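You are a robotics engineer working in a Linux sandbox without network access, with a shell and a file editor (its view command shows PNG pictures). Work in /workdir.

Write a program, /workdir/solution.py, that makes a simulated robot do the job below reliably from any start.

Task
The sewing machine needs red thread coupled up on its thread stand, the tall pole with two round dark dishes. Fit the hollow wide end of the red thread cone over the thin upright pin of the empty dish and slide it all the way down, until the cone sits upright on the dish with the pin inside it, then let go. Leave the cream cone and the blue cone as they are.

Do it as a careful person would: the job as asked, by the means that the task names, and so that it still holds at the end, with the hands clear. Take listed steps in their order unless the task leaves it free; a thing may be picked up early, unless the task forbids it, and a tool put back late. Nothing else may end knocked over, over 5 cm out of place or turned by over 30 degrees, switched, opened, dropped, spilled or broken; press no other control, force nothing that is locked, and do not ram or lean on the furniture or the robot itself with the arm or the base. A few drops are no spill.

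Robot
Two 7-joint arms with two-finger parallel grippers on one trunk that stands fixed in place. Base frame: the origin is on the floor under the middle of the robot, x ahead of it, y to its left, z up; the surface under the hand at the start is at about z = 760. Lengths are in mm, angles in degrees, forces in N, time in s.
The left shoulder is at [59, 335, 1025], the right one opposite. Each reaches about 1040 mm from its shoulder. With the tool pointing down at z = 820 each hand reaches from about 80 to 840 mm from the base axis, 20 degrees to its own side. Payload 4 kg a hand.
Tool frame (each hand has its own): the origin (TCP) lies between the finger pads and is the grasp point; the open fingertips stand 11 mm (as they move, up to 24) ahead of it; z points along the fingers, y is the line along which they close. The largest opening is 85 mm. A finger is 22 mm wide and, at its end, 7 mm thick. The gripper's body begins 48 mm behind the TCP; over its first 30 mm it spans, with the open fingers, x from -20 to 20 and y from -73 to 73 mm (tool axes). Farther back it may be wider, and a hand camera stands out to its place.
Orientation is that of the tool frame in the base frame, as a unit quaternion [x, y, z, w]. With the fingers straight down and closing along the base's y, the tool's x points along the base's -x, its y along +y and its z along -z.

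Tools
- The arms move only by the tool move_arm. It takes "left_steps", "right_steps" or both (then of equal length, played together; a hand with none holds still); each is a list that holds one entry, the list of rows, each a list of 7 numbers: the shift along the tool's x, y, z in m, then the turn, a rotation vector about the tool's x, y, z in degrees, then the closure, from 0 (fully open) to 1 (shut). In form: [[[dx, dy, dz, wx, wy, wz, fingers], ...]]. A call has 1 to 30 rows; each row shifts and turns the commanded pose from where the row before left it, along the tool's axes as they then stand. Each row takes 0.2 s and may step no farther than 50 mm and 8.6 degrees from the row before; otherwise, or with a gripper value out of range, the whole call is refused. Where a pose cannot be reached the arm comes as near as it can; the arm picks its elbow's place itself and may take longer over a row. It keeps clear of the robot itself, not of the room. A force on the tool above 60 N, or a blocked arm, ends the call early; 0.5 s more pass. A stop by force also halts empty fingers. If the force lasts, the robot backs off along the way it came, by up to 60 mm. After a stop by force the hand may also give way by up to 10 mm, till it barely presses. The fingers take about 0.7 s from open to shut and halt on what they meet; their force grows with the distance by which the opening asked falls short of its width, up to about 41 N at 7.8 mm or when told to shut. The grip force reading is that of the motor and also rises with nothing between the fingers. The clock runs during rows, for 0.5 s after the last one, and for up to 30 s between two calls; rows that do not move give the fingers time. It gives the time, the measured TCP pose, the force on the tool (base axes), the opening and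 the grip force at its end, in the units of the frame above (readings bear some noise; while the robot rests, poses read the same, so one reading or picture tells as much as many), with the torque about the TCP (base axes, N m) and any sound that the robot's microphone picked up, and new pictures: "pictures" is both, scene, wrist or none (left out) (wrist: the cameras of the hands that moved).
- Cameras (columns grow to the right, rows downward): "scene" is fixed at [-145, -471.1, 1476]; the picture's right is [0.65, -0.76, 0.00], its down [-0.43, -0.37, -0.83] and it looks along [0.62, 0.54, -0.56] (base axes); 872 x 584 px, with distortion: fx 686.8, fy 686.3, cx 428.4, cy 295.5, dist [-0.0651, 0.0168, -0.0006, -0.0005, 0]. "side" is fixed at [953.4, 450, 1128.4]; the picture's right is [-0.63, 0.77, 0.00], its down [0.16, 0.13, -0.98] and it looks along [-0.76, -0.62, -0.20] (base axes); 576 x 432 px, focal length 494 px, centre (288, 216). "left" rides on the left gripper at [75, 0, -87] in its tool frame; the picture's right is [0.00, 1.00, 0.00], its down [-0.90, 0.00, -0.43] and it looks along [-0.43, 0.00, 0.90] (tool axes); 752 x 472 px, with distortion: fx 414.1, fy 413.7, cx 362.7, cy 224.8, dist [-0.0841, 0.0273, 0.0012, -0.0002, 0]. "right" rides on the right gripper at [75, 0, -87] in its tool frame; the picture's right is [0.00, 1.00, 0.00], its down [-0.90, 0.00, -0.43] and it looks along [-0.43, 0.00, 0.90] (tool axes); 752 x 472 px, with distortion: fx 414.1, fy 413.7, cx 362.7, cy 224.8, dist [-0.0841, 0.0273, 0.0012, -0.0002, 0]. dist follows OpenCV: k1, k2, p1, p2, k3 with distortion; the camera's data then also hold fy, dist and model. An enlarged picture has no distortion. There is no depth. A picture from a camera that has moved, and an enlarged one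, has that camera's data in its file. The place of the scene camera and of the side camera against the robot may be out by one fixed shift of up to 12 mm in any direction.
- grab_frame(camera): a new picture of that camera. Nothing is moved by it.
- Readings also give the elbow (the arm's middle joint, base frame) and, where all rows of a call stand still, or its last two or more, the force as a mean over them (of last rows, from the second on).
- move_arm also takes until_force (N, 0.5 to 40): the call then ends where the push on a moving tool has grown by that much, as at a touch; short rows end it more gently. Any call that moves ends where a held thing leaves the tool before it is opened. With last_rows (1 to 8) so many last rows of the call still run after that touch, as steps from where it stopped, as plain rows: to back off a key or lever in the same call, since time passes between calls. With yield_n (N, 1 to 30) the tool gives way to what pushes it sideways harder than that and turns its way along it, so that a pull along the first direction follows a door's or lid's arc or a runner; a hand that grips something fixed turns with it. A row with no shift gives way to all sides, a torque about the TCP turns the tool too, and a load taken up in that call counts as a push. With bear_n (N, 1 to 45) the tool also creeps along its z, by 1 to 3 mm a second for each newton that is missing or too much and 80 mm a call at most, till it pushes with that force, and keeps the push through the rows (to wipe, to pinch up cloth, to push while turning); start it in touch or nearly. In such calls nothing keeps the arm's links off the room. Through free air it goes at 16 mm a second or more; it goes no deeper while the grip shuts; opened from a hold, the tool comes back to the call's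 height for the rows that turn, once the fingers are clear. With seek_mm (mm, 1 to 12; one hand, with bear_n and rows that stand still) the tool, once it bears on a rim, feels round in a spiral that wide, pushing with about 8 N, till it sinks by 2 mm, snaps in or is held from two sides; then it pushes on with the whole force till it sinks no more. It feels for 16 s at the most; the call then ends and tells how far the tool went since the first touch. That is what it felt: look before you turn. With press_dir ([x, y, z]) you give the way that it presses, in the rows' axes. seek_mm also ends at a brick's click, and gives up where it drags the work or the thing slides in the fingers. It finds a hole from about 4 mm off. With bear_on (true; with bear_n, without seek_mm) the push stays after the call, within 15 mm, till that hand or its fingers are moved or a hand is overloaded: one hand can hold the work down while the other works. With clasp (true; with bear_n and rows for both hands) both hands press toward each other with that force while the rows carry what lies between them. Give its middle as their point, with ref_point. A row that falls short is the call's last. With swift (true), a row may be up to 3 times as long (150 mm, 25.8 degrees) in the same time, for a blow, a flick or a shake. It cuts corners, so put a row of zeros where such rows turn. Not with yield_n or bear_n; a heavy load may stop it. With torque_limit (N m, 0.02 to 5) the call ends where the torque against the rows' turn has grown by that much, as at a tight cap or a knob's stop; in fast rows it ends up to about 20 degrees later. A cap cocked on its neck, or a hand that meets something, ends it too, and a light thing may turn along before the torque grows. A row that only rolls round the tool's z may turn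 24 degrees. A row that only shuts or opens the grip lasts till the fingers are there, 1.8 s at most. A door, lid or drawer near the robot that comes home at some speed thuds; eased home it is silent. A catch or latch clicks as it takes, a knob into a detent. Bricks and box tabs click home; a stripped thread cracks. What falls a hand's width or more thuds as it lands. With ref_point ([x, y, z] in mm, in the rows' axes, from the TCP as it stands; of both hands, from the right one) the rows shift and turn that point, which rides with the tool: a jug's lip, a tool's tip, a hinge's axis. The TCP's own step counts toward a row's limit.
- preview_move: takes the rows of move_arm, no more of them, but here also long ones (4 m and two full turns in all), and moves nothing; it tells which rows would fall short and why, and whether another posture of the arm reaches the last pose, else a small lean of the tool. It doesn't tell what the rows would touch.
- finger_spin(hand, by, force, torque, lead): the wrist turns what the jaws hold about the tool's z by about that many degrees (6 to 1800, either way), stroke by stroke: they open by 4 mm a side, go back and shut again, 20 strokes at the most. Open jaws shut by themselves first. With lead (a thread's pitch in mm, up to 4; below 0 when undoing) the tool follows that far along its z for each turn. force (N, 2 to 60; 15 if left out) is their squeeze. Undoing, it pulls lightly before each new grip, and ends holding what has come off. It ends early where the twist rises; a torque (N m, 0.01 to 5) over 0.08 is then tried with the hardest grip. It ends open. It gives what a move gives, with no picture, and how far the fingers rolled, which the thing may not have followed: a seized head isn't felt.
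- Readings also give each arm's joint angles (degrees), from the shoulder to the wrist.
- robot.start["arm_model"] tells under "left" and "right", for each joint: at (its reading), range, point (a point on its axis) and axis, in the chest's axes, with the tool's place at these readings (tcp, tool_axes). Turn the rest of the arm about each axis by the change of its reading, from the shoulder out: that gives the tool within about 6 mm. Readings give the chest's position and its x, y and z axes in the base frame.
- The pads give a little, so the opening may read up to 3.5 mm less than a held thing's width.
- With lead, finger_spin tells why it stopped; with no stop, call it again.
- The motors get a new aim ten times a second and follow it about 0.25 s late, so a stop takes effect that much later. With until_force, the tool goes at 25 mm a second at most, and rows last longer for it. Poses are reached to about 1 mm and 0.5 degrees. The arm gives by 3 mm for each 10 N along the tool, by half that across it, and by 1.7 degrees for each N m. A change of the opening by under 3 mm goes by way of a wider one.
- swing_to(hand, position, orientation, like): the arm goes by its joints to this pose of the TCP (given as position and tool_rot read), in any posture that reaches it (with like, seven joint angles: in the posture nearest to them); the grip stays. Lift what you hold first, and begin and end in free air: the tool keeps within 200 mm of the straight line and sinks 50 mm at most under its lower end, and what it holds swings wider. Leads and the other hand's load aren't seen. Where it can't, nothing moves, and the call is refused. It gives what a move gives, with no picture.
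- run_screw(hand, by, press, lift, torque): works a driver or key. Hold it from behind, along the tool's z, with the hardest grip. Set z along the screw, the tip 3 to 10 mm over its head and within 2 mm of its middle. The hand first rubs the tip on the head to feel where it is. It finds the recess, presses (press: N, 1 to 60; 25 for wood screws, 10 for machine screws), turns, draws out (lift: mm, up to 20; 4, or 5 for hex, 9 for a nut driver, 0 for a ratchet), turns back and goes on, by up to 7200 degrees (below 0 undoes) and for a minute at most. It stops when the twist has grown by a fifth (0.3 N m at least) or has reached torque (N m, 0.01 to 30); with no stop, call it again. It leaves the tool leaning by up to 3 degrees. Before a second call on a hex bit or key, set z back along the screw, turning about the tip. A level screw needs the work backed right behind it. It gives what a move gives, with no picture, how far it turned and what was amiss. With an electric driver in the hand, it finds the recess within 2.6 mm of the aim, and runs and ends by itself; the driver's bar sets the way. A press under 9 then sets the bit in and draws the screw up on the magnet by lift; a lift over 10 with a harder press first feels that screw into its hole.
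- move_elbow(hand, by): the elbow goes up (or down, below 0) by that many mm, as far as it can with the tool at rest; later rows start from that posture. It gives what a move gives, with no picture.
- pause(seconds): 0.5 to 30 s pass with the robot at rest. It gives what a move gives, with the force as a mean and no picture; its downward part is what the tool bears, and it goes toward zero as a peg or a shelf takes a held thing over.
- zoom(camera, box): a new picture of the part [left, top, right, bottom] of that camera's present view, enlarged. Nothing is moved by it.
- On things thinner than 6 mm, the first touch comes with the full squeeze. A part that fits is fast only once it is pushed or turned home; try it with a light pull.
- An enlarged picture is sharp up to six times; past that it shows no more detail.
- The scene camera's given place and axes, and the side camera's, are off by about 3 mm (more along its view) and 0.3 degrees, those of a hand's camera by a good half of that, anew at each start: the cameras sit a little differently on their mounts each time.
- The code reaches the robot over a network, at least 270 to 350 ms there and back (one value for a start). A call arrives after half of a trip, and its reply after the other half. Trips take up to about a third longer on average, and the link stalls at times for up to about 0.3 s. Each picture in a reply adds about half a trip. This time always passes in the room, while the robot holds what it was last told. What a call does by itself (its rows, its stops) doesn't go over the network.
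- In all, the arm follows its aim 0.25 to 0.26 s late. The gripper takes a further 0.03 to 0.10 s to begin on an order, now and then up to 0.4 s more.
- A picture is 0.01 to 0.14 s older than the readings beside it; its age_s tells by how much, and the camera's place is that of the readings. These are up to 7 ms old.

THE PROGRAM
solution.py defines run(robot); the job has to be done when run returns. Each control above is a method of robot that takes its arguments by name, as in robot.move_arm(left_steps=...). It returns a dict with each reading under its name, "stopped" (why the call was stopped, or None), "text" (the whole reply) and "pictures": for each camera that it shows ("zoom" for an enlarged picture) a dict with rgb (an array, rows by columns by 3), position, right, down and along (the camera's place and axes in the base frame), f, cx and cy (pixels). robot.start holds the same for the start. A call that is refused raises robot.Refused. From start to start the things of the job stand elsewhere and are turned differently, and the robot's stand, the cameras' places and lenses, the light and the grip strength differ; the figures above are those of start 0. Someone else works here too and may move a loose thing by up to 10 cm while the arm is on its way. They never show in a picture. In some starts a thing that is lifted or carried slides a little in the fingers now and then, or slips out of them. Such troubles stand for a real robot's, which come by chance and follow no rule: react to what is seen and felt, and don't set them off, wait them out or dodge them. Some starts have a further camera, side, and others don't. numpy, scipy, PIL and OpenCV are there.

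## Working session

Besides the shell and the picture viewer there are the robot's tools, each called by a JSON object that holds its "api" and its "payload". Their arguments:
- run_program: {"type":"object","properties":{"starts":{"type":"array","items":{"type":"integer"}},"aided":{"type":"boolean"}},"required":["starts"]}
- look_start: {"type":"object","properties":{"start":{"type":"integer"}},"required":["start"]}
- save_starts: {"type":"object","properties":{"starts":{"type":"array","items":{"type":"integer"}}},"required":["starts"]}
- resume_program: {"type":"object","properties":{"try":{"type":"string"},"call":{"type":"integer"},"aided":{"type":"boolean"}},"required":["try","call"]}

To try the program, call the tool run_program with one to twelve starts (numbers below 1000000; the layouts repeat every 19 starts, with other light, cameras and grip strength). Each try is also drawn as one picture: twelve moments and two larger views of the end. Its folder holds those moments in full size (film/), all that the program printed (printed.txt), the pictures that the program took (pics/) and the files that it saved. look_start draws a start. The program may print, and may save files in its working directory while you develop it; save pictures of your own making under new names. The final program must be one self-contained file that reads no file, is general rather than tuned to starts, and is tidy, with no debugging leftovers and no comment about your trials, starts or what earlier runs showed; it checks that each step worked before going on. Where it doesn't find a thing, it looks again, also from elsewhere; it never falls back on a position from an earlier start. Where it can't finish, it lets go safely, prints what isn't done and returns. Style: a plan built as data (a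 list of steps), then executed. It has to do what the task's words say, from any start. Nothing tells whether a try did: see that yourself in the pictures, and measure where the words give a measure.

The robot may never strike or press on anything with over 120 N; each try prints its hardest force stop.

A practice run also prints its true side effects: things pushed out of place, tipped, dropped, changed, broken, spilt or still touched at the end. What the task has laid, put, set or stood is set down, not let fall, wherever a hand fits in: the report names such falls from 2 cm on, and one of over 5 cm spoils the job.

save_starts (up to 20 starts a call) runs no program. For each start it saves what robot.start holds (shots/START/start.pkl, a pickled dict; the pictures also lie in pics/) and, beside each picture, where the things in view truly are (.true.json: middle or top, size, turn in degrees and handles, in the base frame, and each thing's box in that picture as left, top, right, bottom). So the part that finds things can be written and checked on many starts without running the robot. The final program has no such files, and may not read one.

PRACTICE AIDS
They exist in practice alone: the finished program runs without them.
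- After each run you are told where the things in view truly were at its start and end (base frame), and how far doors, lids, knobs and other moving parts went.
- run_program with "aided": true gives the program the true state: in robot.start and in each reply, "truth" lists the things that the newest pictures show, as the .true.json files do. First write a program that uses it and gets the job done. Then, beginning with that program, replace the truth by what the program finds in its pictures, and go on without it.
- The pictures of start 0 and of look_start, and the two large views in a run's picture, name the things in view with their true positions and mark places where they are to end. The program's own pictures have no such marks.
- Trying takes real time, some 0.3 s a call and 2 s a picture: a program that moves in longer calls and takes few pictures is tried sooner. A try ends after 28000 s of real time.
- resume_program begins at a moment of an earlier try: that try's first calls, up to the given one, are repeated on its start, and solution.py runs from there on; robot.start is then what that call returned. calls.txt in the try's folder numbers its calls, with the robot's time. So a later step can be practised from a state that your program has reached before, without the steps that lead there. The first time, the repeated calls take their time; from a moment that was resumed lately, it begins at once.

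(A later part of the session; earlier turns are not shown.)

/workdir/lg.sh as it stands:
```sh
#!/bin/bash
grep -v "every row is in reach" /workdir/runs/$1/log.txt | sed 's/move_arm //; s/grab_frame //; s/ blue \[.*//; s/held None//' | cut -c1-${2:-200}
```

{"api": "resume_program", "payload": {"try": "005_start0", "call": 18, "aided": true}}

```text
start 0: the program ran to its end; ended at 651 s after 407 calls; force stops 0; side effects: cone tipped; picture: runs/010_start0/film.png
truly, at the start (base frame, mm): thread cone middle [283.0, -139.0, 818.0], turned -78.0 degrees; right thread stand dish top [580.0, 110.0, 824.0], turned 90.0 degrees; thread cone middle [580.0, -10.0, 882.0], turned 90.0 degrees; thread cone middle [395.0, -300.0, 818.0], turned 90.0 degrees; flat screwdriver middle [638.0, 50.0, 772.0], turned 92.0 degrees; test swatch middle [560.0, -170.0, 760.0]; full bobbin middle [703.0, 150.0, 768.0], turned 90.0 degrees; empty bobbin middle [703.0, 118.0, 768.0], turned 90.0 degrees; pocket facing middle [565.0, -320.0, 760.0]; bobbin tray middle [720.0, 150.0, 768.0], turned 94.0 degrees
truly, at the end (base frame, mm): thread cone middle [455.0, 83.0, 784.0], turned -171.0 degrees; right thread stand dish top [580.0, 110.0, 824.0], turned 90.0 degrees; thread cone middle [580.0, -10.0, 882.0], turned 90.0 degrees; flat screwdriver middle [638.0, 50.0, 772.0], turned 92.0 degrees; empty bobbin middle [703.0, 118.0, 768.0], turned 90.0 degrees; full bobbin middle [703.0, 150.0, 768.0], turned 90.0 degrees; bobbin tray middle [720.0, 150.0, 768.0], turned 94.0 degrees; full bobbin middle [737.0, 118.0, 768.0], turned 90.0 degrees; test swatch middle [560.0, -170.0, 760.0]; full bobbin middle [737.0, 150.0, 768.0], turned 90.0 degrees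; empty bobbin middle [737.0, 182.0, 768.0], turned 90.0 degrees; thread cone middle [395.0, -300.0, 818.0], turned 90.0 degrees; marking chalk middle [838.0, 178.0, 763.0], turned 140.0 degrees; lint brush middle [856.0, 9.0, 764.0], turned 165.0 degrees
truly, parts that move: handwheel turns from 0 (shut) to 360 (open) degrees: 0 at the start, 0 to 0 on the way, 0 at the end
find the thread stand: no empty dish is in sight
carry the cone to the stand: the cone sits 20 mm out of place in the fingers
carry the cone to the stand: the cone sits 19 mm out of place in the fingers
while setting the cone down: the left arm stopped in row 5 (left hand): the arm was blocked
while taking the hand clear: the left arm stopped in row 3 (left hand): the arm was blocked
carry the cone to the stand: the cone sits 19 mm out of place in the fingers
while taking the hand clear: the left arm stopped in row 5 (left hand): the arm was blocked
carry the cone to the stand: the hand camera does not show the cone in the fingers
carry the cone to the stand: the cone sits 58 mm out of place in the fingers
while setting the cone down: the left arm stopped in row 1 (left hand): the held thing left the tool
carry the cone to the stand: the cone sits 23 mm out of place in the fingers
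carry the cone to the stand: the hand camera does not show the cone in the fingers
reach for the cone: the cone does not stay in one place
carry the cone to the stand: the hand camera does not show the cone in the fingers
reach for the cone: the cone does not stay in one place
carry the cone to the stand: the hand camera does not show the cone in the fingers
carry the cone to the stand: the hand camera does not show the cone in the fingers
Not done: carry the cone to the stand; bring the cone over the pin; slide the cone down the pin; let go; check the seat
```

```bash
cd /workdir && ./lg.sh 010_start0 190 | head -130
```

```text
1 move<get_ready t=45.1 p=[549.8, 162.7, 1070.3] w=76.3 F=[0.1, 0.7, 0.1] J=[1, 18, 5, 95, -47, 62, -90] el=[186, 332, 1426]
2 move<get_ready t=47.7 p=[319.3, 69.6, 1100.3] w=85.2 F=[-0.5, -0.6, 0.3] J=[11, -14, -8, 122, -42, 51, -112] el=[-37, 355, 1434]
3 swing_to swing<get_ready t=50.9 p=[319.8, 70.2, 1099.5] w=85.2 F=[0.7, -0.4, 0.2] J=[44, 8, -1, 88, 0, 84, -135] el=[103, 297, 1443]
   SETBACK no empty dish is in sight
4 move<find_stand t=53.7 p=[329.4, 201.2, 1150.6] w=85.2 F=[-0.9, -0.4, -0.4] J=[33, -3, 8, 90, 0, 92, -125] el=[45, 344, 1449]
5 find_stand left T[499.0, 18.0, 784.0]/96
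6 find_stand right T[499.0, 18.0, 784.0]/96
7 find_stand scene T[499.0, 18.0, 784.0]/96
8 find_stand side T[499.0, 18.0, 784.0]/96
10 move<travel<measure_stand t=59.8 p=[509.9, 287.9, 1044.1] w=85.2 F=[-0.5, -0.4, -0.6] J=[1, 20, 32, 103, -56, 79, -59] el=[202, 334, 1416]
11 measure_stand left T[499.0, 18.0, 784.0]/96
13 move<travel<measure_stand t=62.2 p=[526.3, 231.5, 976.2] w=85.2 F=[-0.3, -0.2, 0.0] J=[5, 25, 28, 110, -64, 68, -53] el=[244, 320, 1404]
14 measure_stand left T[499.0, 18.0, 784.0]/96
15 find_cone left T[499.0, 18.0, 784.0]/96
16 find_cone right T[499.0, 18.0, 784.0]/96
17 find_cone scene T[499.0, 18.0, 784.0]/96
       locate_cones -> [497.1  20.1 782.6] tilt 95.9 hd -136 
19 move<reach t=72.0 p=[450.2, -25.2, 927.2] w=85.2 F=[-0.3, 0.0, -0.2] J=[76, 41, 36, 82, 4, 64, -94] el=[130, 61, 1340]
20 move_elbow raise_elbow<reach clock: 74.0 t=74.0 p=[450.9, -24.6, 927.6] w=85.2 F=[0.0, 0.6, 0.3] J=[63, 38, 11, 81, 20, 66, -107] el=[183, 102, 1355]
21 reach left T[499.0, 18.0, 784.0]/96
       locate_cones -> [498.8  19.4 786.4] tilt 95.9 hd -136 
22 move<reach t=76.8 p=[467.9, -9.9, 887.8] w=85.2 F=[0.0, 0.4, -0.2] J=[61, 41, 12, 84, 21, 60, -107] el=[199, 94, 1343]
23 reach left T[499.0, 18.0, 784.0]/96
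       locate_cones -> [498.5  19.3 786.3] tilt 95.9 hd -136 
24 move<reach t=79.5 p=[479.4, 0.4, 851.9] w=85.2 F=[-0.3, -0.7, -0.4] J=[60, 44, 12, 86, 22, 55, -108] el=[211, 80, 1328]
25 reach left T[499.0, 18.0, 784.0]/96
       locate_cones -> [498.4  19.4 785.8] tilt 95.9 hd -136 
26 move<reach t=84.4 p=[501.3, 22.1, 790.9] w=85.2 F=[1.0, -1.1, -0.6] J=[57, 49, 13, 89, 22, 46, -108] el=[237, 63, 1298]
27 reach left T[499.0, 18.0, 784.0]/96
       locate_cones -> [498.8  19.5 785.6] tilt 95.9 hd -136 
28 set_fingers<grip t=87.8 p=[500.9, 21.7, 791.4] w=51.9 F=[-0.5, 0.1, 0.2] J=[58, 49, 14, 90, 22, 45, -109] el=[237, 64, 1298]
29 move<carry t=89.2 p=[500.8, 21.8, 811.5] w=51.9 F=[-0.1, -0.6, -1.4] J=[57, 47, 13, 89, 22, 48, -108] el=[231, 75, 1310]
30 look_in_hand<check_hold<carry left T[498.0, 19.0, 804.0]/96
       look_in_hand -> [497.1  19.8 807. ] tilt 94.4 hd -136 held [48.4 -1.6 23.6] off 3.2
32 move<travel<carry t=93.6 p=[486.2, 48.8, 815.2] w=46.7 F=[-1.1, 0.3, 4.4] J=[32, 39, -11, 99, 27, 38, -56] el=[290, 194, 1349]
33 look_in_hand<check_hold<travel<carry left T[486.0, 50.0, 785.0]/96
       look_in_hand -> [482.   51.2 793.6] tilt 85.4 hd 179 held [47.4 -3.4 36.1] off 19.6
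   SETBACK the cone sits 20 mm out of place in the fingers
34 move<set_down<make_safe t=95.9 p=[482.1, 49.3, 814.8] w=45.2 F=[-0.4, -0.2, 5.7] J=[45, 37, 2, 109, 37, 26, -72] el=[246, 157, 1364]
35 move<set_down<make_safe t=97.2 p=[481.6, 49.7, 814.1] w=45.0 F=[0.3, 0.8, -0.4] J=[45, 37, 2, 109, 38, 25, -72] el=[241, 153, 1362] stopped in row 2 (left hand): the force on the tool cha
36 set_fingers<let_go<make_safe t=98.8 p=[481.0, 50.4, 814.0] w=85.2 F=[1.0, -0.2, -0.7] J=[45, 37, 3, 109, 38, 25, -72] el=[239, 157, 1362]
37 move<let_go<make_safe t=101.4 p=[427.2, 42.4, 953.4] w=85.2 F=[-1.0, 0.2, -0.4] J=[46, 20, -5, 106, 28, 47, -64] el=[163, 232, 1422]
38 find_cone left T[485.0, 48.0, 784.0]/96
39 find_cone right T[485.0, 48.0, 784.0]/96
40 find_cone scene T[485.0, 48.0, 784.0]/96
       locate_cones -> [485.5  48.8 786.9] tilt 95.9 hd 178 
42 move<reach t=113.2 p=[319.0, 68.7, 1099.6] w=85.2 F=[-0.4, -1.0, 0.4] J=[40, 4, -12, 93, 9, 78, 90] el=[85, 319, 1445]
43 move<reach t=117.1 p=[474.5, 50.4, 942.5] w=85.2 F=[-0.1, -0.6, 0.1] J=[31, 28, -7, 90, 8, 57, 141] el=[233, 234, 1396]
44 move_elbow raise_elbow<reach clock: 118.2 t=118.2 p=[473.9, 50.8, 942.7] w=85.2 F=[0.6, -0.3, -0.1] J=[31, 28, -7, 90, 8, 57, 141] el=[231, 234, 1398]
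45 reach left T[485.0, 48.0, 784.0]/96
       locate_cones -> [482.8  47.8 784.9] tilt 95.9 hd 178 
46 move<reach t=121.4 p=[474.7, 47.3, 896.2] w=85.2 F=[0.5, 0.2, 0.6] J=[32, 32, -7, 93, 9, 51, 139] el=[252, 218, 1384]
47 reach left T[485.0, 48.0, 784.0]/96
       locate_cones -> [483.   47.7 784.7] tilt 95.9 hd 178 
48 move<reach t=124.2 p=[479.0, 48.0, 856.3] w=85.2 F=[-0.8, -0.3, -0.3] J=[33, 35, -5, 96, 10, 45, 139] el=[264, 203, 1371]
49 reach left T[485.0, 48.0, 784.0]/96
       locate_cones -> [483.2  47.3 784.5] tilt 95.9 hd 178 
50 move<reach t=129.3 p=[488.0, 45.8, 789.0] w=85.2 F=[-0.4, 0.4, -0.2] J=[32, 42, -5, 97, 11, 36, 138] el=[304, 183, 1336]
51 reach left T[485.0, 48.0, 784.0]/96
       locate_cones -> [483.5  47.5 784.8] tilt 95.9 hd 178 
52 move<grip t=131.6 p=[485.9, 48.3, 791.0] w=85.2 F=[0.9, -0.7, -0.2] J=[32, 42, -5, 98, 11, 36, 138] el=[299, 187, 1338]
53 set_fingers<grip t=133.4 p=[485.9, 48.1, 791.1] w=49.8 F=[-2.1, 0.5, 0.6] J=[32, 42, -5, 98, 11, 36, 138] el=[299, 186, 1339]
54 move<carry t=134.9 p=[485.7, 48.5, 812.1] w=49.8 F=[-0.9, 0.2, -1.3] J=[32, 40, -6, 97, 11, 38, 138] el=[292, 196, 1349]
55 look_in_hand<check_hold<carry left T[485.0, 48.0, 804.0]/96
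       look_in_hand -> [481.   48.2 812.7] tilt 110.6 hd 178 held [-51.6  -0.2 -15.8] off 19.4
   SETBACK the cone sits 19 mm out of place in the fingers
56 move<set_down<make_safe t=137.5 p=[481.6, 48.5, 817.7] w=49.8 F=[-0.8, -0.2, -0.1] J=[25, 46, -10, 82, 3, 59, 148] el=[337, 205, 1314] stopped in row 5 (left hand): the arm was blocked; t
   SETBACK the left arm stopped in row 5 (left hand): the arm was blocked
57 set_fingers<let_go<make_safe t=139.1 p=[481.2, 48.5, 817.8] w=85.2 F=[-0.8, 0.5, -0.9] J=[25, 46, -10, 82, 3, 60, 148] el=[339, 207, 1314]
58 move<let_go<make_safe t=140.4 p=[482.9, 48.7, 834.3] w=85.2 F=[-0.1, 0.3, -0.2] J=[25, 45, -11, 81, 3, 62, 148] el=[333, 209, 1322] stopped in row 3 (left hand): the arm was blocked; the 
   SETBACK the left arm stopped in row 3 (left hand): the arm was blocked
59 find_cone left T[470.0, 43.0, 784.0]/96
60 find_cone right T[470.0, 43.0, 784.0]/96
61 find_cone scene T[470.0, 43.0, 784.0]/96
       locate_cones -> [468.8  42.4 785.1] tilt 95.9 hd 173 
63 move<reach t=147.2 p=[455.9, 43.4, 938.7] w=85.2 F=[-1.0, 0.2, -0.5] J=[30, 27, -11, 93, 10, 56, 142] el=[228, 240, 1402]
64 move_elbow raise_elbow<reach clock: 148.3 t=148.3 p=[456.1, 43.2, 938.4] w=85.2 F=[-0.3, -0.2, -0.1] J=[30, 27, -11, 93, 10, 56, 142] el=[225, 237, 1399]
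65 reach left T[470.0, 43.0, 784.0]/96
       locate_cones -> [468.   42.7 785. ] tilt 95.9 hd 173 
66 move<reach t=152.4 p=[459.5, 44.2, 895.7] w=85.2 F=[0.5, -0.2, -0.4] J=[31, 30, -9, 96, 10, 49, 142] el=[243, 225, 1388]
67 reach left T[470.0, 43.0, 784.0]/96
       locate_cones -> [468.4  42.6 784.9] tilt 95.9 hd 173 
68 move<reach t=155.1 p=[466.0, 42.8, 856.7] w=85.2 F=[-1.1, -0.4, 0.0] J=[31, 34, -9, 98, 12, 44, 141] el=[267, 209, 1372]
69 reach left T[470.0, 43.0, 784.0]/96
       locate_cones -> [468.4  42.5 784.7] tilt 95.9 hd 173 
70 move<reach t=159.8 p=[469.9, 42.5, 791.0] w=85.2 F=[-0.1, -0.5, -0.2] J=[32, 41, -8, 100, 14, 34, 138] el=[300, 192, 1339]
71 reach left T[470.0, 43.0, 784.0]/96
       locate_cones -> [469.1  42.7 784.8] tilt 95.9 hd 173 
72 set_fingers<grip t=163.2 p=[470.0, 42.4, 791.5] w=50.1 F=[-0.3, -0.2, 1.4] J=[31, 41, -8, 100, 14, 34, 138] el=[299, 194, 1342]
73 move<carry t=164.7 p=[470.9, 41.5, 811.8] w=50.1 F=[-0.1, -0.2, -1.0] J=[32, 39, -7, 99, 12, 37, 140] el=[288, 196, 1353]
74 look_in_hand<check_hold<carry left T[471.0, 42.0, 804.0]/96
       look_in_hand -> [467.4  42.  812.1] tilt 110.8 hd 173 held [-52.6  -0.  -15.5] off 19.0
   SETBACK the cone sits 19 mm out of place in the fingers
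75 move<set_down<make_safe t=167.4 p=[467.6, 42.5, 804.8] w=50.1 F=[-0.5, -0.2, -1.9] J=[25, 47, -13, 85, 6, 57, 148] el=[339, 207, 1312]
76 move<set_down<make_safe t=168.7 p=[467.9, 42.1, 802.8] w=50.1 F=[-0.2, 0.2, 0.8] J=[25, 47, -14, 84, 7, 57, 148] el=[339, 207, 1311] stopped in row 2 (left hand): the force on the tool ch
77 set_fingers<let_go<make_safe t=170.4 p=[467.9, 42.1, 802.8] w=84.7 F=[0.7, -0.6, -0.6] J=[25, 47, -13, 84, 7, 57, 148] el=[339, 207, 1311]
78 move<let_go<make_safe t=172.2 p=[476.5, 43.4, 867.9] w=84.7 F=[0.3, -0.7, -0.8] J=[24, 43, -15, 79, 6, 67, 149] el=[323, 221, 1334] stopped in row 5 (left hand): the arm was blocked; the 
   SETBACK the left arm stopped in row 5 (left hand): the arm was blocked
79 find_cone left T[461.0, 40.0, 784.0]/96
80 find_cone right T[461.0, 40.0, 784.0]/96
81 find_cone scene T[461.0, 40.0, 784.0]/96
       locate_cones -> [459.1  40.2 785.3] tilt 95.9 hd 176 
83 move<reach t=177.6 p=[446.5, 41.4, 943.3] w=84.7 F=[0.6, -0.1, -1.2] J=[30, 26, -13, 93, 12, 57, 137] el=[224, 245, 1403]
84 move_elbow raise_elbow<reach clock: 178.8 t=178.8 p=[446.6, 41.0, 942.9] w=84.7 F=[0.4, 0.3, 0.1] J=[30, 26, -14, 93, 11, 57, 137] el=[225, 242, 1404]
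85 reach left T[461.0, 40.0, 784.0]/96
       locate_cones -> [458.7  40.2 785. ] tilt 95.9 hd 176 
86 move<reach t=182.9 p=[452.2, 41.1, 895.8] w=84.7 F=[0.4, 0.3, -0.2] J=[30, 30, -13, 97, 13, 49, 135] el=[245, 232, 1388]
87 reach left T[461.0, 40.0, 784.0]/96
       locate_cones -> [458.8  39.9 784.9] tilt 95.9 hd 176 
88 move<reach t=185.7 p=[453.8, 39.9, 854.4] w=84.7 F=[0.2, -0.1, 0.8] J=[31, 34, -11, 99, 14, 44, 135] el=[262, 213, 1373]
89 reach left T[461.0, 40.0, 784.0]/96
       locate_cones -> [458.9  40.1 784.5] tilt 95.9 hd 176 
90 move<reach t=190.1 p=[462.2, 41.2, 790.3] w=84.7 F=[-0.2, 0.2, 0.3] J=[32, 41, -9, 101, 17, 34, 133] el=[299, 191, 1343]
91 reach left T[461.0, 40.0, 784.0]/96
       locate_cones -> [459.4  39.9 784.7] tilt 95.9 hd 176 
92 set_fingers<grip t=193.2 p=[462.3, 41.1, 790.7] w=49.9 F=[-0.2, 0.1, 0.6] J=[31, 41, -9, 101, 17, 34, 133] el=[296, 191, 1342]
93 move<carry t=194.7 p=[462.3, 40.2, 812.8] w=49.9 F=[0.1, -0.1, -1.7] J=[31, 39, -10, 100, 16, 38, 133] el=[290, 203, 1353]
94 look_in_hand<check_hold<carry left T[461.0, 40.0, 806.0]/96
       look_in_hand -> [459.1  39.7 808.3] tilt 99.6 hd 176 held [-54.3  -0.1   0.6] off 4.8
96 move<travel<carry t=198.7 p=[460.0, 57.4, 810.5] w=49.9 F=[-0.1, 0.3, -1.3] J=[38, 37, 5, 102, -4, 36, 87] el=[265, 176, 1356]
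97 move<travel<carry t=201.6 p=[457.1, 72.0, 813.5] w=50.4 F=[-0.7, 0.0, -0.2] J=[46, 38, 22, 104, -24, 40, 42] el=[244, 146, 1359]
98 move<travel<carry t=204.4 p=[457.0, 91.7, 813.7] w=50.0 F=[1.3, 0.0, 4.5] J=[54, 40, 38, 106, -40, 45, -7] el=[230, 116, 1344]
99 move<travel<carry t=207.3 p=[452.3, 105.8, 811.6] w=50.0 F=[-0.3, -2.0, 5.6] J=[58, 45, 52, 106, -52, 55, -60] el=[225, 77, 1318]
100 look_in_hand<check_hold<carry left T[451.0, 103.0, 784.0]/96
   SETBACK the hand camera does not show the cone in the fingers
101 move<set_down<make_safe t=209.3 p=[452.0, 106.3, 812.5] w=50.0 F=[-3.1, -0.1, 10.4] J=[62, 46, 54, 106, -49, 55, -65] el=[211, 64, 1311]
102 move<set_down<make_safe t=210.5 p=[451.3, 106.8, 812.7] w=50.0 F=[-0.3, 1.3, 1.4] J=[62, 46, 55, 106, -49, 55, -64] el=[211, 61, 1313] stopped in row 2 (left hand): the force on the tool
103 set_fingers<let_go<make_safe t=212.2 p=[452.3, 106.9, 812.3] w=84.5 F=[0.0, 0.2, -0.5] J=[62, 47, 55, 105, -49, 55, -64] el=[213, 63, 1309]
104 move<let_go<make_safe t=214.6 p=[456.9, 113.2, 963.0] w=84.5 F=[0.3, 0.3, 0.9] J=[67, 34, 65, 94, -34, 74, -76] el=[164, 110, 1370]
105 find_cone left T[451.0, 105.0, 784.0]/96
```

View /workdir/runs/010_start0/film.png

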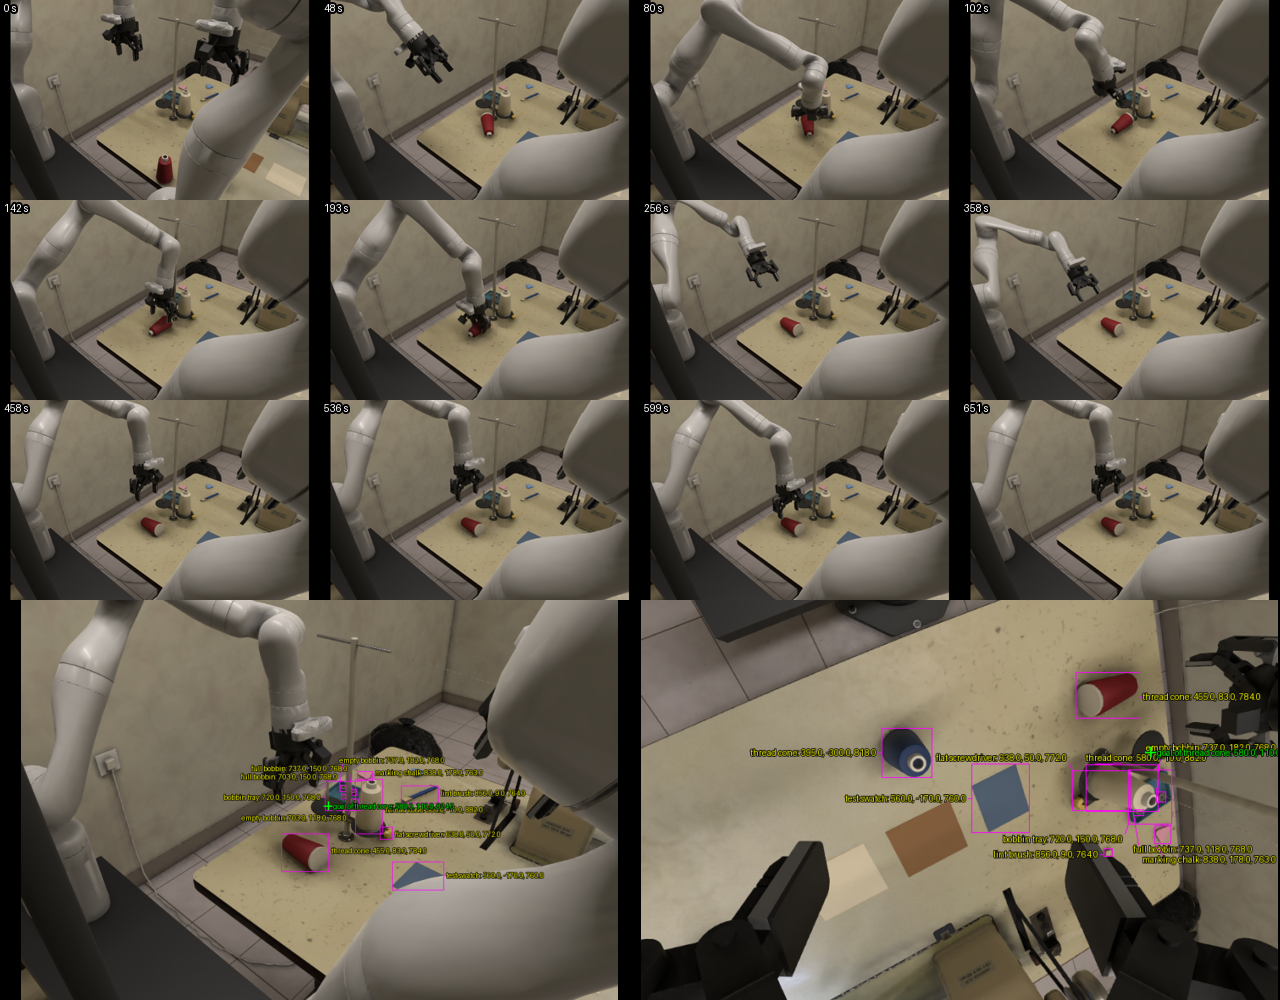

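```bash
cd /workdir && cat build.sh lg.sh && wc -l src/*.py && cat src/a_vision.py
```

```text
#!/bin/bash
cd /workdir
cat src/a_vision.py src/b_motion.py src/c_job.py > solution.py
for x in "$@"; do cat src/z_$x.py >> solution.py; done
python -m py_compile solution.py && wc -l solution.py
#!/bin/bash
grep -v "every row is in reach" /workdir/runs/$1/log.txt | sed 's/move_arm //; s/grab_frame //; s/ blue \[.*//; s/held None//' | cut -c1-${2:-200}
  351 src/a_vision.py
  212 src/b_motion.py
  331 src/c_job.py
   41 src/z_dev.py
  935 total
"""Seat the red thread cone on the pin of the thread stand's empty dish.

The left hand does the work, leaning, with its camera underneath so that it sees
the foot of the held cone and the dish together. The right hand only looks on.
Lengths are in mm and angles in degrees, in the base frame unless said otherwise.
"""
from collections import namedtuple
from functools import cached_property

import cv2
import numpy as np
from scipy.optimize import least_squares
from scipy.spatial import cKDTree
from scipy.spatial.transform import Rotation

UP = np.array([0.0, 0.0, 1.0])

# Sizes of the things. A profile lists (height, radius) along a round thing's axis.
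TABLE_ABOUT = 760.0
DISH_OVER_TABLE = 64.0
DISH_RADIUS = 39.8
DISH_PROFILE = ((-4.0, DISH_RADIUS), (-2.0, DISH_RADIUS), (0.0, 38.0))
DISH_SPACING = 120.0
PIN_HEIGHT = 75.0
POLE_HEIGHT = 470.0
CONE_HEIGHT = 116.0
THREAD_PROFILE = ((7.2, 28.0), (11.8, 30.6), (100.3, 21.5), (105.1, 12.2))
LYING_SLOPE = 5.9
LYING_FOOT_HEIGHT = 31.5
WORK_RANGE = 750.0      # the red cone is looked for this far round the stand
SURE = 0.78             # an outline that fits this well needs no second reading

# Places of the hands that depend on the robot alone.
LEFT_SHOULDER = np.array([59.0, 335.0, 1025.0])
HOME = np.array([320.0, 70.0, 1100.0])
READY_POSE = np.r_[HOME, 0.0, 0.0, 90.0]
READY_JOINTS = [45.0, 10.0, 0.0, 90.0, 0.0, 80.0, -135.0]
WATCH_POSE = np.array([330.0, -350.0, 1200.0, 0.0, 20.0, -200.0])
LOOKOUTS = [np.array([330.0, 150.0, 1150.0, 0.0, -20.0, 110.0]),
            np.array([330.0, 200.0, 1150.0, 0.0, 0.0, 100.0]),
            np.array([300.0, -50.0, 1100.0, 0.0, -10.0, 90.0])]

# How the cone is handled.
SLANT = 45.0            # of the fingers to the cone's axis
GRIP_HEIGHT = 68.0      # over the cone's foot
STAND_OFFS = (150, 105, 65, 0)
CARRY_HEIGHT = 20.0
SPOT_DISTANCE = 125.0   # from the dish to the free spot before it
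RISE_DISTANCE = 85.0    # from the dish to the cone as it is raised
HOVER = PIN_HEIGHT + 16
MARGIN = 12.0
TOUCH = 4.0             # N
LEAST_WIDTH = 15.0
MOST_SLIDE = 13.0
MOST_SETBACKS = 12


# ---------------------------------------------------------------- geometry

def unit(vector):
    return vector / np.linalg.norm(vector)


def level(heading):
    """The horizontal unit vector with this heading."""
    return np.array([np.cos(np.radians(heading)), np.sin(np.radians(heading)), 0.0])


def heading_of(vector):
    return np.degrees(np.arctan2(vector[1], vector[0]))


def angle_between(a, b):
    return np.degrees(np.arccos(np.clip(a @ b, -1, 1)))


def nearest_turn(angle, near):
    """The angle, give or take full turns, that is nearest to another."""
    return near + (angle - near + 180) % 360 - 180


def across(axis):
    """Two unit vectors at right angles to an axis and to each other."""
    first = unit(np.cross(axis, np.eye(3)[np.argmin(np.abs(axis))]))
    return np.array([first, np.cross(axis, first)])


def circle(count):
    angles = np.linspace(0, 2 * np.pi, count, endpoint=False)
    return np.c_[np.cos(angles), np.sin(angles)]


class Cone(namedtuple("Cone", "foot axis")):
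    """A cone's place: the middle of its wide end, and the direction to its tip."""

    def point(self, height):
        return self.foot + height * self.axis

    @property
    def tilt(self):
        return angle_between(self.axis, UP)

    def distance(self, other):
        return max(np.linalg.norm(self.point(h) - other.point(h)) for h in (10, 100))

    def moved(self, axes, shift):
        return Cone(axes @ self.foot + shift, axes @ self.axis)


Fit = namedtuple("Fit", "score cone")


# ------------------------------------------------------------------ vision

class View:
    """A picture together with its camera's model."""

    def __init__(self, picture):
        self.rgb = cv2.GaussianBlur(np.asarray(picture["rgb"], np.float32), (0, 0), 0.8)
        self.size = np.array(self.rgb.shape[1::-1])
        self.position = np.array(picture["position"], float)
        self.axes = np.array([picture[name] for name in ("right", "down", "along")], float)
        self.focal = np.array([picture["f"], picture.get("fy", picture["f"])], float)
        self.centre = np.array([picture["cx"], picture["cy"]], float)
        self.distortion = np.array(picture.get("dist", [0] * 5), float)

    @cached_property
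    def brightness(self):
        return np.log(self.rgb.mean(axis=2) + 8)

    def flat(self, points):
        """Points in space as an ideal camera of focal length 1 shows them."""
        local = (points - self.position) @ self.axes.T
        return local[..., :2] / np.maximum(local[..., 2:], 1.0)

    def pixels(self, flat):
        k1, k2, p1, p2, k3 = self.distortion
        x, y = np.moveaxis(np.clip(flat, -1.5, 1.5), -1, 0)
        r2 = x * x + y * y
        gain = 1 + r2 * (k1 + r2 * (k2 + r2 * k3))
        bent = np.stack([x * gain + 2 * p1 * x * y + p2 * (r2 + 2 * x * x),
                         y * gain + 2 * p2 * x * y + p1 * (r2 + 2 * y * y)], axis=-1)
        return bent * self.focal + self.centre

    def flatten(self, pixels):
        bent = (np.asarray(pixels, float) - self.centre) / self.focal
        return cv2.undistortPoints(bent[:, None], np.eye(3), self.distortion)[:, 0]

    def inside(self, pixels):
        return np.all((pixels > 2) & (pixels < self.size - 3), axis=-1)

    def brightness_at(self, points):
        """The brightness seen at a grid of points; NaN where they are out of view."""
        pixels = self.pixels(self.flat(points))
        values = cv2.remap(self.brightness, pixels.astype(np.float32), None, cv2.INTER_LINEAR)
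        return np.where(self.inside(pixels), values, np.nan)

    def at_height(self, flat, height):
        """Where the line of sight through a picture point comes down to a height."""
        ray = np.r_[flat, 1.0] @ self.axes
        return self.position + ray * (height - self.position[2]) / min(ray[2], -1e-3)

    def silhouette(self, profile, origin, axis):
        """The corners of a round thing's outline."""
        ring = circle(48) @ across(axis)
        flat = self.flat(np.vstack([origin + h * axis + r * ring for h, r in profile]))
        return flat[cv2.convexHull(flat.astype(np.float32), returnPoints=False)[:, 0]]

    def misfit(self, edge, corners):
        """How many pixels each edge point lies outside an outline."""
        sides = np.roll(corners, -1, axis=0) - corners
        normals = sides[:, ::-1] * [1, -1] / (np.linalg.norm(sides, axis=1)[:, None] + 1e-12)
        return (edge @ normals.T - np.sum(normals * corners, axis=1)).max(axis=1) * self.focal[0]

    def colour_edges(self, colour):
        """The outlines of the largest patches of red or of blue thread."""
        red, green, blue = np.moveaxis(self.rgb, -1, 0)
        if colour == "red":
            strength = (red - np.maximum(green, blue)) / (red + 8)
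            pure = (red - green - np.abs(green - blue)) / (red + 8) > 0.12
            mask, core = pure & (strength > 0.28), strength > 0.42
        else:
            strength = (blue - red) / (blue + 8)
            mask, core = strength > 0.05, strength > 0.2
        mask = cv2.morphologyEx(mask.astype(np.uint8), cv2.MORPH_OPEN, np.ones((3, 3)))
        count, labels = cv2.connectedComponents(mask)
        areas = np.bincount(labels[core & (mask > 0)], minlength=count)
        edges = []
        for label in np.argsort(-areas)[:4]:
            if areas[label] < 100:
                break
            patch = (labels == label).astype(np.uint8)
            contours = cv2.findContours(patch, cv2.RETR_EXTERNAL, cv2.CHAIN_APPROX_NONE)[0]
            pixels = max(contours, key=len)[:, 0]
            pixels = pixels[self.inside(pixels)]
            if len(pixels) > 40:
                edges.append(self.flatten(pixels))
        return edges


def rim_maps(view, grid, cell):
    """How much each cell of a level grid looks like the middle of a dish, and of an empty one."""
    image = view.brightness_at(grid)

    def ring(radius):
        steps = np.round(circle(24) * radius / cell).astype(int)
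        return np.array([np.roll(image, -step, axis=(0, 1)) for step in steps])

    inner, outer = ring(DISH_RADIUS - 5), ring(DISH_RADIUS + 6)
    rim = np.nan_to_num(np.clip((outer - inner) / 0.35, -1, 1)).mean(axis=0)
    brighter = ring(DISH_RADIUS / 2) - np.sort(inner, axis=0)[len(inner) // 2]
    bare = np.mean(np.abs(brighter) < 0.25, axis=0)
    return np.maximum(rim, 0) ** 2, np.maximum(rim * bare, 0) ** 3


def search_stand(views):
    """Roughly where the empty dish is and the heading from it to the other dish, or None."""
    cell, blur = 2.0, np.ones((11, 11))
    grid = np.stack(np.meshgrid(np.arange(200, 900, cell), np.arange(-500, 500, cell),
                                TABLE_ABOUT + DISH_OVER_TABLE, indexing="ij"), axis=-1)[:, :, 0]
    maps = [rim_maps(view, grid, cell) for view in views]
    empty = np.array([cv2.dilate(bare, blur) + 0.2 * bare for _, bare in maps])
    support = np.sort(empty, axis=0)[:-1].sum(axis=0) + 0.3 * empty.max(axis=0)
    dish = grid[np.unravel_index(np.argmax(support), support.shape)]
    spacing = np.linalg.norm(grid - dish, axis=-1)
    rims = sum(cv2.dilate(rim, blur[:5, :5]) + rim for rim, _ in maps)
    rims = rims * (np.abs(spacing - DISH_SPACING) < 6)
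    other = grid[np.unravel_index(np.argmax(rims), rims.shape)]
    return (dish, heading_of(other - dish)) if support.max() > 0.3 else None


def rim_edge(view, dish, reach):
    """The points round a dish at which its dark face gives way to something lighter."""
    radii = DISH_RADIUS + np.arange(-reach, reach + 0.1, 0.25)
    points = dish + (circle(72) @ across(UP))[:, None] * radii[:, None]
    profile = np.exp(view.brightness_at(points))
    rise = np.nan_to_num((profile[:, 6:] - profile[:, :-6]) / profile[:, :-6].min(axis=1)[:, None])
    clear = rise.max(axis=1) > 0.15
    return view.flat(points[np.arange(len(points)), rise.argmax(axis=1) + 3][clear])


def measure_dish(views, dish):
    """The middle of the dish's face, fitted to its rim in these views; None if they don't show it."""
    for reach in (14, 7, 4):
        edges = [rim_edge(view, dish, reach) for view in views]
        if min(map(len, edges)) < 25:
            return None

        def misfit(middle):
            return np.concatenate([view.misfit(edge, view.silhouette(DISH_PROFILE, middle, UP))
                                   for view, edge in zip(views, edges)])

        fit = least_squares(misfit, dish, loss="cauchy", f_scale=reach / 4)
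        dish = fit.x
    return dish if np.sum(np.abs(fit.fun) < 1.5) > 36 * len(views) else None


def fit_cone(view, edge, shape, guess, stiffness=0.0, scales=(8, 2, 1)):
    """Fit the cone shape(values) to an edge. Gives how well the two agree (0 to 1) and the cone."""
    values = guess = np.array(guess, float)
    few = edge[::len(edge) // 150 + 1]
    slack = 1.2 + len(edge) / 1000

    def misfit(values):
        outline = view.silhouette(THREAD_PROFILE, *shape(values))
        return np.r_[view.misfit(few, outline) + 0.8, (values - guess) * stiffness]

    for scale in scales:
        values = least_squares(misfit, values, loss="cauchy", f_scale=scale * slack,
                               ftol=1e-4, max_nfev=25).x
    corners = view.silhouette(THREAD_PROFILE, *shape(values))
    corners = np.vstack([corners, corners[:1]])
    length = np.r_[0, np.cumsum(np.linalg.norm(np.diff(corners, axis=0), axis=1))]
    outline = np.transpose([np.interp(np.linspace(0, length[-1], 100), length, c) for c in corners.T])
    covered = cKDTree(edge).query(outline)[0] * view.focal[0] < 2 * slack
    fitting = np.abs(misfit(values)[:len(few)]) < 1.5 * slack
    return Fit(covered.mean() * fitting.mean(), shape(values))


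def best_of(fits):
    return max(fits, key=lambda fit: fit.score, default=Fit(0.0, None))


def fit_near(view, edge, cone):
    """Fit a cone that is free to shift and to tip, beginning from where it should be."""
    sideways = across(cone.axis)

    def shape(values):
        axis = unit(cone.axis + np.radians(values[3:]) @ sideways)
        return Cone(cone.point(55) + values[:3] - 55 * axis, axis)

    return best_of(fit_cone(view, edge, shape, np.zeros(5), 0.05, scales)
                   for scales in ((8, 2, 1), (2, 1)))


def resting(values, height):
    """A point near a surface; its height is a little free, for the error of the camera's mount."""
    return np.r_[values[:2], height + 6 * np.tanh(values[2] / 6)]


def fit_standing(view, edge, height):
    start = view.at_height(edge.mean(axis=0), height + 55)
    return fit_cone(view, edge, lambda values: Cone(resting(values, height), UP),
                    np.r_[start[:2], 0], np.array([0, 0, 0.3]))


def lying(middle, heading):
    """A cone on its side, with its middle over a point of the table and its tip to a heading."""
    slope = np.radians(LYING_SLOPE)
    return Cone(middle - 55 * level(heading) + LYING_FOOT_HEIGHT * UP,
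                np.cos(slope) * level(heading) - np.sin(slope) * UP)


def fit_lying(view, edge, table):
    start = view.at_height(edge.mean(axis=0), table + 26)
    return best_of(fit_cone(view, edge, lambda values: lying(resting(values, table), values[3]),
                            np.r_[start[:2], 0, heading], np.array([0, 0, 0.3, 0]), (6, 1))
                   for heading in range(0, 360, 90))


def red_cone_fits(view, dish):
    """The ways in which a view's red patches can be read as a cone at rest."""
    table = dish[2] - DISH_OVER_TABLE
    fits = []
    for edge in view.colour_edges("red"):
        if np.linalg.norm(view.at_height(edge.mean(axis=0), table + 50) - dish) > WORK_RANGE:
            continue
        own = [fit_standing(view, edge, table)]
        if own[0].score < SURE:
            own += [fit_standing(view, edge, dish[2]), fit_lying(view, edge, table)]
        if best_of(own).score < SURE:
            leaning = fit_near(view, edge, best_of(own).cone)
            own.append(leaning._replace(score=0.7 * leaning.score))
        fits += own
    return fits


def blue_cone_fits(view, dish):
    return [fit_standing(view, edge, dish[2] - DISH_OVER_TABLE) for edge in view.colour_edges("blue")]


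def agreed(fits_by_view, least):
    """The cone that the views support best, or None. Views that come first are trusted more."""
    ballot = []
    for rank, fits in enumerate(fits_by_view):
        for fit in fits:
            support = sum(best_of(other for other in others if other.cone.distance(fit.cone) < 30).score
                          for others in fits_by_view)
            if support >= least:
                ballot.append(Fit(support + fit.score / (1 + rank), fit.cone))
    return best_of(ballot).cone
```

```bash
cd /workdir && cat src/b_motion.py
```

```text
# ------------------------------------------------------------------- poses
#
# A hand's pose is [x, y, z, lean_x, lean_y, turn]: the hand hangs straight down with
# its camera to the heading `turn`, and is then tipped to point along the lean, by the
# lean's length. `turn` counts full turns too, as the last joint of the wrist must.

DOWN = np.diag([1.0, -1.0, -1.0])


def rotation(pose):
    lean = Rotation.from_rotvec([pose[4], -pose[3], 0], degrees=True)
    return (lean * Rotation.from_euler("z", pose[5], degrees=True)).as_matrix() @ DOWN


def pose_of(position, axes, near_turn):
    lean = angle_between(axes[:, 2], -UP) * level(heading_of(axes[:, 2]))[:2]
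    untipped = DOWN @ rotation(np.r_[0, 0, 0, lean, 0]).T @ axes
    return np.r_[position, lean, nearest_turn(heading_of(untipped[:, 0]), near_turn)]


def shifted(pose, shift):
    return pose + np.r_[shift, 0, 0, 0]


def backed(pose, distance):
    return shifted(pose, -distance * rotation(pose)[:, 2])


def path(start, goals, step, turn):
    """The poses from a start through some goals, at most so many mm and degrees apart."""
    poses = []
    for goal in goals:
        change = goal - start
        count = max(np.linalg.norm(change[:3]) / step,
                    (np.linalg.norm(change[3:5]) + abs(change[5])) / turn)
        poses += list(np.linspace(start, goal, int(count) + 2)[1:])
        start = goal
    return poses


def bearing(point):
    """The heading from the left shoulder to a point."""
    return heading_of(point - LEFT_SHOULDER)


def grasp_pose(cone, toward, slant, height):
    """The hand on a cone from one side, pointing `slant` degrees to its foot, camera on that side."""
    inward = unit(toward - (toward @ cone.axis) * cone.axis)
    sin, cos = np.sin(np.radians(slant)), np.cos(np.radians(slant))
    x, z = -sin * inward - cos * cone.axis, cos * inward - sin * cone.axis
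    return pose_of(cone.point(height), np.c_[x, np.cross(z, x), z], bearing(cone.foot) + 35)


def standing_grasps(cone):
    """Ways to hold an upright cone, best first. The steep ones only serve to move it clear."""
    for slant, height in ((SLANT, GRIP_HEIGHT), (60, 78), (80, 80)):
        for offset in (-45, -58, -32, -72, -20, -90, 0, 20, 40):
            grasp = grasp_pose(cone, level(bearing(cone.foot) + offset), slant, height)
            grasp[5] = nearest_turn(grasp[5], bearing(cone.foot) + 135)
            yield grasp


def lying_grasps(cone):
    """Ways to hold a lying cone: slanted, to stand it up, else from above, to turn it round."""
    ways = [(0, 1), (0, -1), (20, 1), (20, -1), (-20, 1), (-20, -1)]
    if -105 < nearest_turn(heading_of(-cone.axis) - bearing(cone.foot), 0) < -35:
        ways.insert(0, (SLANT, 1))
    for slant, side in ways:
        height = GRIP_HEIGHT if slant == SLANT else 55
        turned = Cone(cone.point(height) - side * height * cone.axis, side * cone.axis)
        grasp = shifted(grasp_pose(turned, -UP, slant, height), 6 * UP)
        grasp[5] = nearest_turn(grasp[5], bearing(cone.foot))
        yield grasp


# --------------------------------------------------------------- clearance

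# The open hand as balls [x, y, z, radius] in the tool frame; the fingertips come first.
HAND = np.array(
    [[0, side * y, z, r] for y, z, r in ((46, 4, 10), (50, -18, 13), (53, -45, 20), (45, -75, 25))
     for side in (-1, 1)]
    + [[0, 0, -75, 27], [85, 0, -105, 26], [-42, 0, -105, 22], [68, 22, -155, 28], [68, -22, -155, 28]]
    + [[0, 0, -z, 44] for z in range(125, 280, 30)] + [[0, 0, -310, 58]], float)
FINGERTIP_BALLS = 4


class Room:
    """What the hand and its load must keep clear of, as upright cylinders on the table."""

    def __init__(self, dish, pole_heading):
        self.dish = dish
        self.table = dish[2] - DISH_OVER_TABLE
        self.along = level(pole_heading)
        front = np.cross(self.along, UP)
        self.front = -np.sign(front @ dish) * front
        self.spot = dish + SPOT_DISTANCE * self.front - DISH_OVER_TABLE * UP
        self.blue = None

    def cylinders(self):
        """Rows of x, y, radius, lowest and highest z."""
        pole = self.dish + DISH_SPACING / 2 * self.along
        face, top = self.dish[2], self.table + POLE_HEIGHT
        things = [(self.dish, DISH_RADIUS, face - 12, face),
                  (self.dish, 4, face, face + PIN_HEIGHT),
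                  (pole, 9, self.table, top),
                  (pole + DISH_SPACING / 2 * self.along, DISH_RADIUS, face - 12, face),
                  (pole + DISH_SPACING / 2 * self.along, 31, face, face + CONE_HEIGHT)]
        things += [(pole + out * self.along, 12, top - 16, top) for out in range(-80, 81, 20)]
        if self.blue is not None:
            things.append((self.blue.foot, 31, self.table, self.table + CONE_HEIGHT))
        return np.array([[*middle[:2], *rest] for middle, *rest in things])

    def clearance(self, poses, held=None, loose=None):
        """The least gap between the hand at these poses, with any held cone, and the rest."""
        balls = HAND
        if held is not None:
            balls = np.vstack([HAND, [[*held.point(h), r] for h, r in ((25, 31), (55, 27), (90, 24))]])
        centres = np.array([pose[:3] + balls[:, :3] @ rotation(pose).T for pose in poses])
        x, y, radius, low, high = self.cylinders().T
        aside = np.hypot(centres[..., :1] - x, centres[..., 1:2] - y) - radius
        beyond = np.maximum(low - centres[..., 2:], centres[..., 2:] - high)
        gaps = np.hypot(np.maximum(aside, 0), np.maximum(beyond, 0)).min(axis=2)
        body = slice(FINGERTIP_BALLS, len(HAND))
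        gaps[:, body] = np.minimum(gaps[:, body], centres[:, body, 2] - self.table + MARGIN)
        if loose is not None:
            for height in (25, 55, 90):
                gaps = np.minimum(gaps, np.linalg.norm(centres - loose.point(height), axis=2) - 28)
        return np.min(gaps - balls[:, 3])


# -------------------------------------------------------------------- arms

class Setback(Exception):
    """A step did not work out; the plan says where to take it up again."""


class Arm:
    """One hand of the robot, moved through poses."""

    def __init__(self, robot, side):
        self.robot, self.side = robot, side
        self.closure = 0.0
        self.reply = robot.start
        self.turn = -180.0

    @property
    def position(self):
        return np.array(self.reply[self.side + "_position"], float)

    @property
    def axes(self):
        return Rotation.from_quat(self.reply[self.side + "_tool_rot"]).as_matrix()

    @property
    def pose(self):
        return pose_of(self.position, self.axes, self.turn)

    @property
    def width(self):
        return self.reply[self.side + "_gripper_width"]

    def steps(self, poses):
        """The argument that takes the hand through these poses from where it is."""
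        position, axes, rows = self.position, self.axes, []
        for pose in poses:
            turn = Rotation.from_matrix(axes.T @ rotation(pose)).as_rotvec(degrees=True)
            rows.append(np.r_[axes.T @ (pose[:3] - position) / 1000, turn, self.closure].tolist())
            position, axes = pose[:3], rotation(pose)
        return {self.side + "_steps": [rows]}

    def can_reach(self, goals):
        try:
            reply = self.robot.preview_move(**self.steps(path(self.pose, goals, 150, 45)))
        except self.robot.Refused:
            return False
        return "fall short" not in reply["text"]

    def move(self, goals, step=25, until_force=None):
        """Go through the goals. Tells whether the touch asked for with until_force ended the move."""
        poses = path(self.pose, goals, step, 7)
        options = {"until_force": until_force} if until_force else {}
        for first in range(0, len(poses), 30):
            part = poses[first:first + 30]
            self.reply = self.robot.move_arm(**self.steps(part), **options)
            self.turn = part[len(part) // 2][5]
            stopped = self.reply["stopped"]
            if stopped and until_force and "as much as was asked" in stopped:
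                return True
            if stopped:
                raise Setback(f"the {self.side} arm {stopped.split(';')[0]}")
        if np.linalg.norm(self.position - goals[-1][:3]) > 15:
            raise Setback(f"the {self.side} arm fell short of its goal")
        return False

    def swing(self, pose, joints):
        """Go to a pose by the joints, in the posture nearest to the given one."""
        orientation = Rotation.from_matrix(rotation(pose)).as_quat()
        self.reply = self.robot.swing_to(hand=self.side, position=pose[:3].tolist(),
                                         orientation=orientation.tolist(), like=joints)
        self.turn = pose[5]
        if self.reply["stopped"]:
            raise Setback(f"the {self.side} arm {self.reply['stopped']}")

    def raise_elbow(self):
        """Keep the elbow over the arm, where it does not stand out to the side."""
        self.reply = self.robot.move_elbow(hand=self.side, by=100)

    def set_fingers(self, closure):
        self.closure = closure
        self.reply = self.robot.move_arm(**{self.side + "_steps": [[[0] * 6 + [closure]] * 2]})
```

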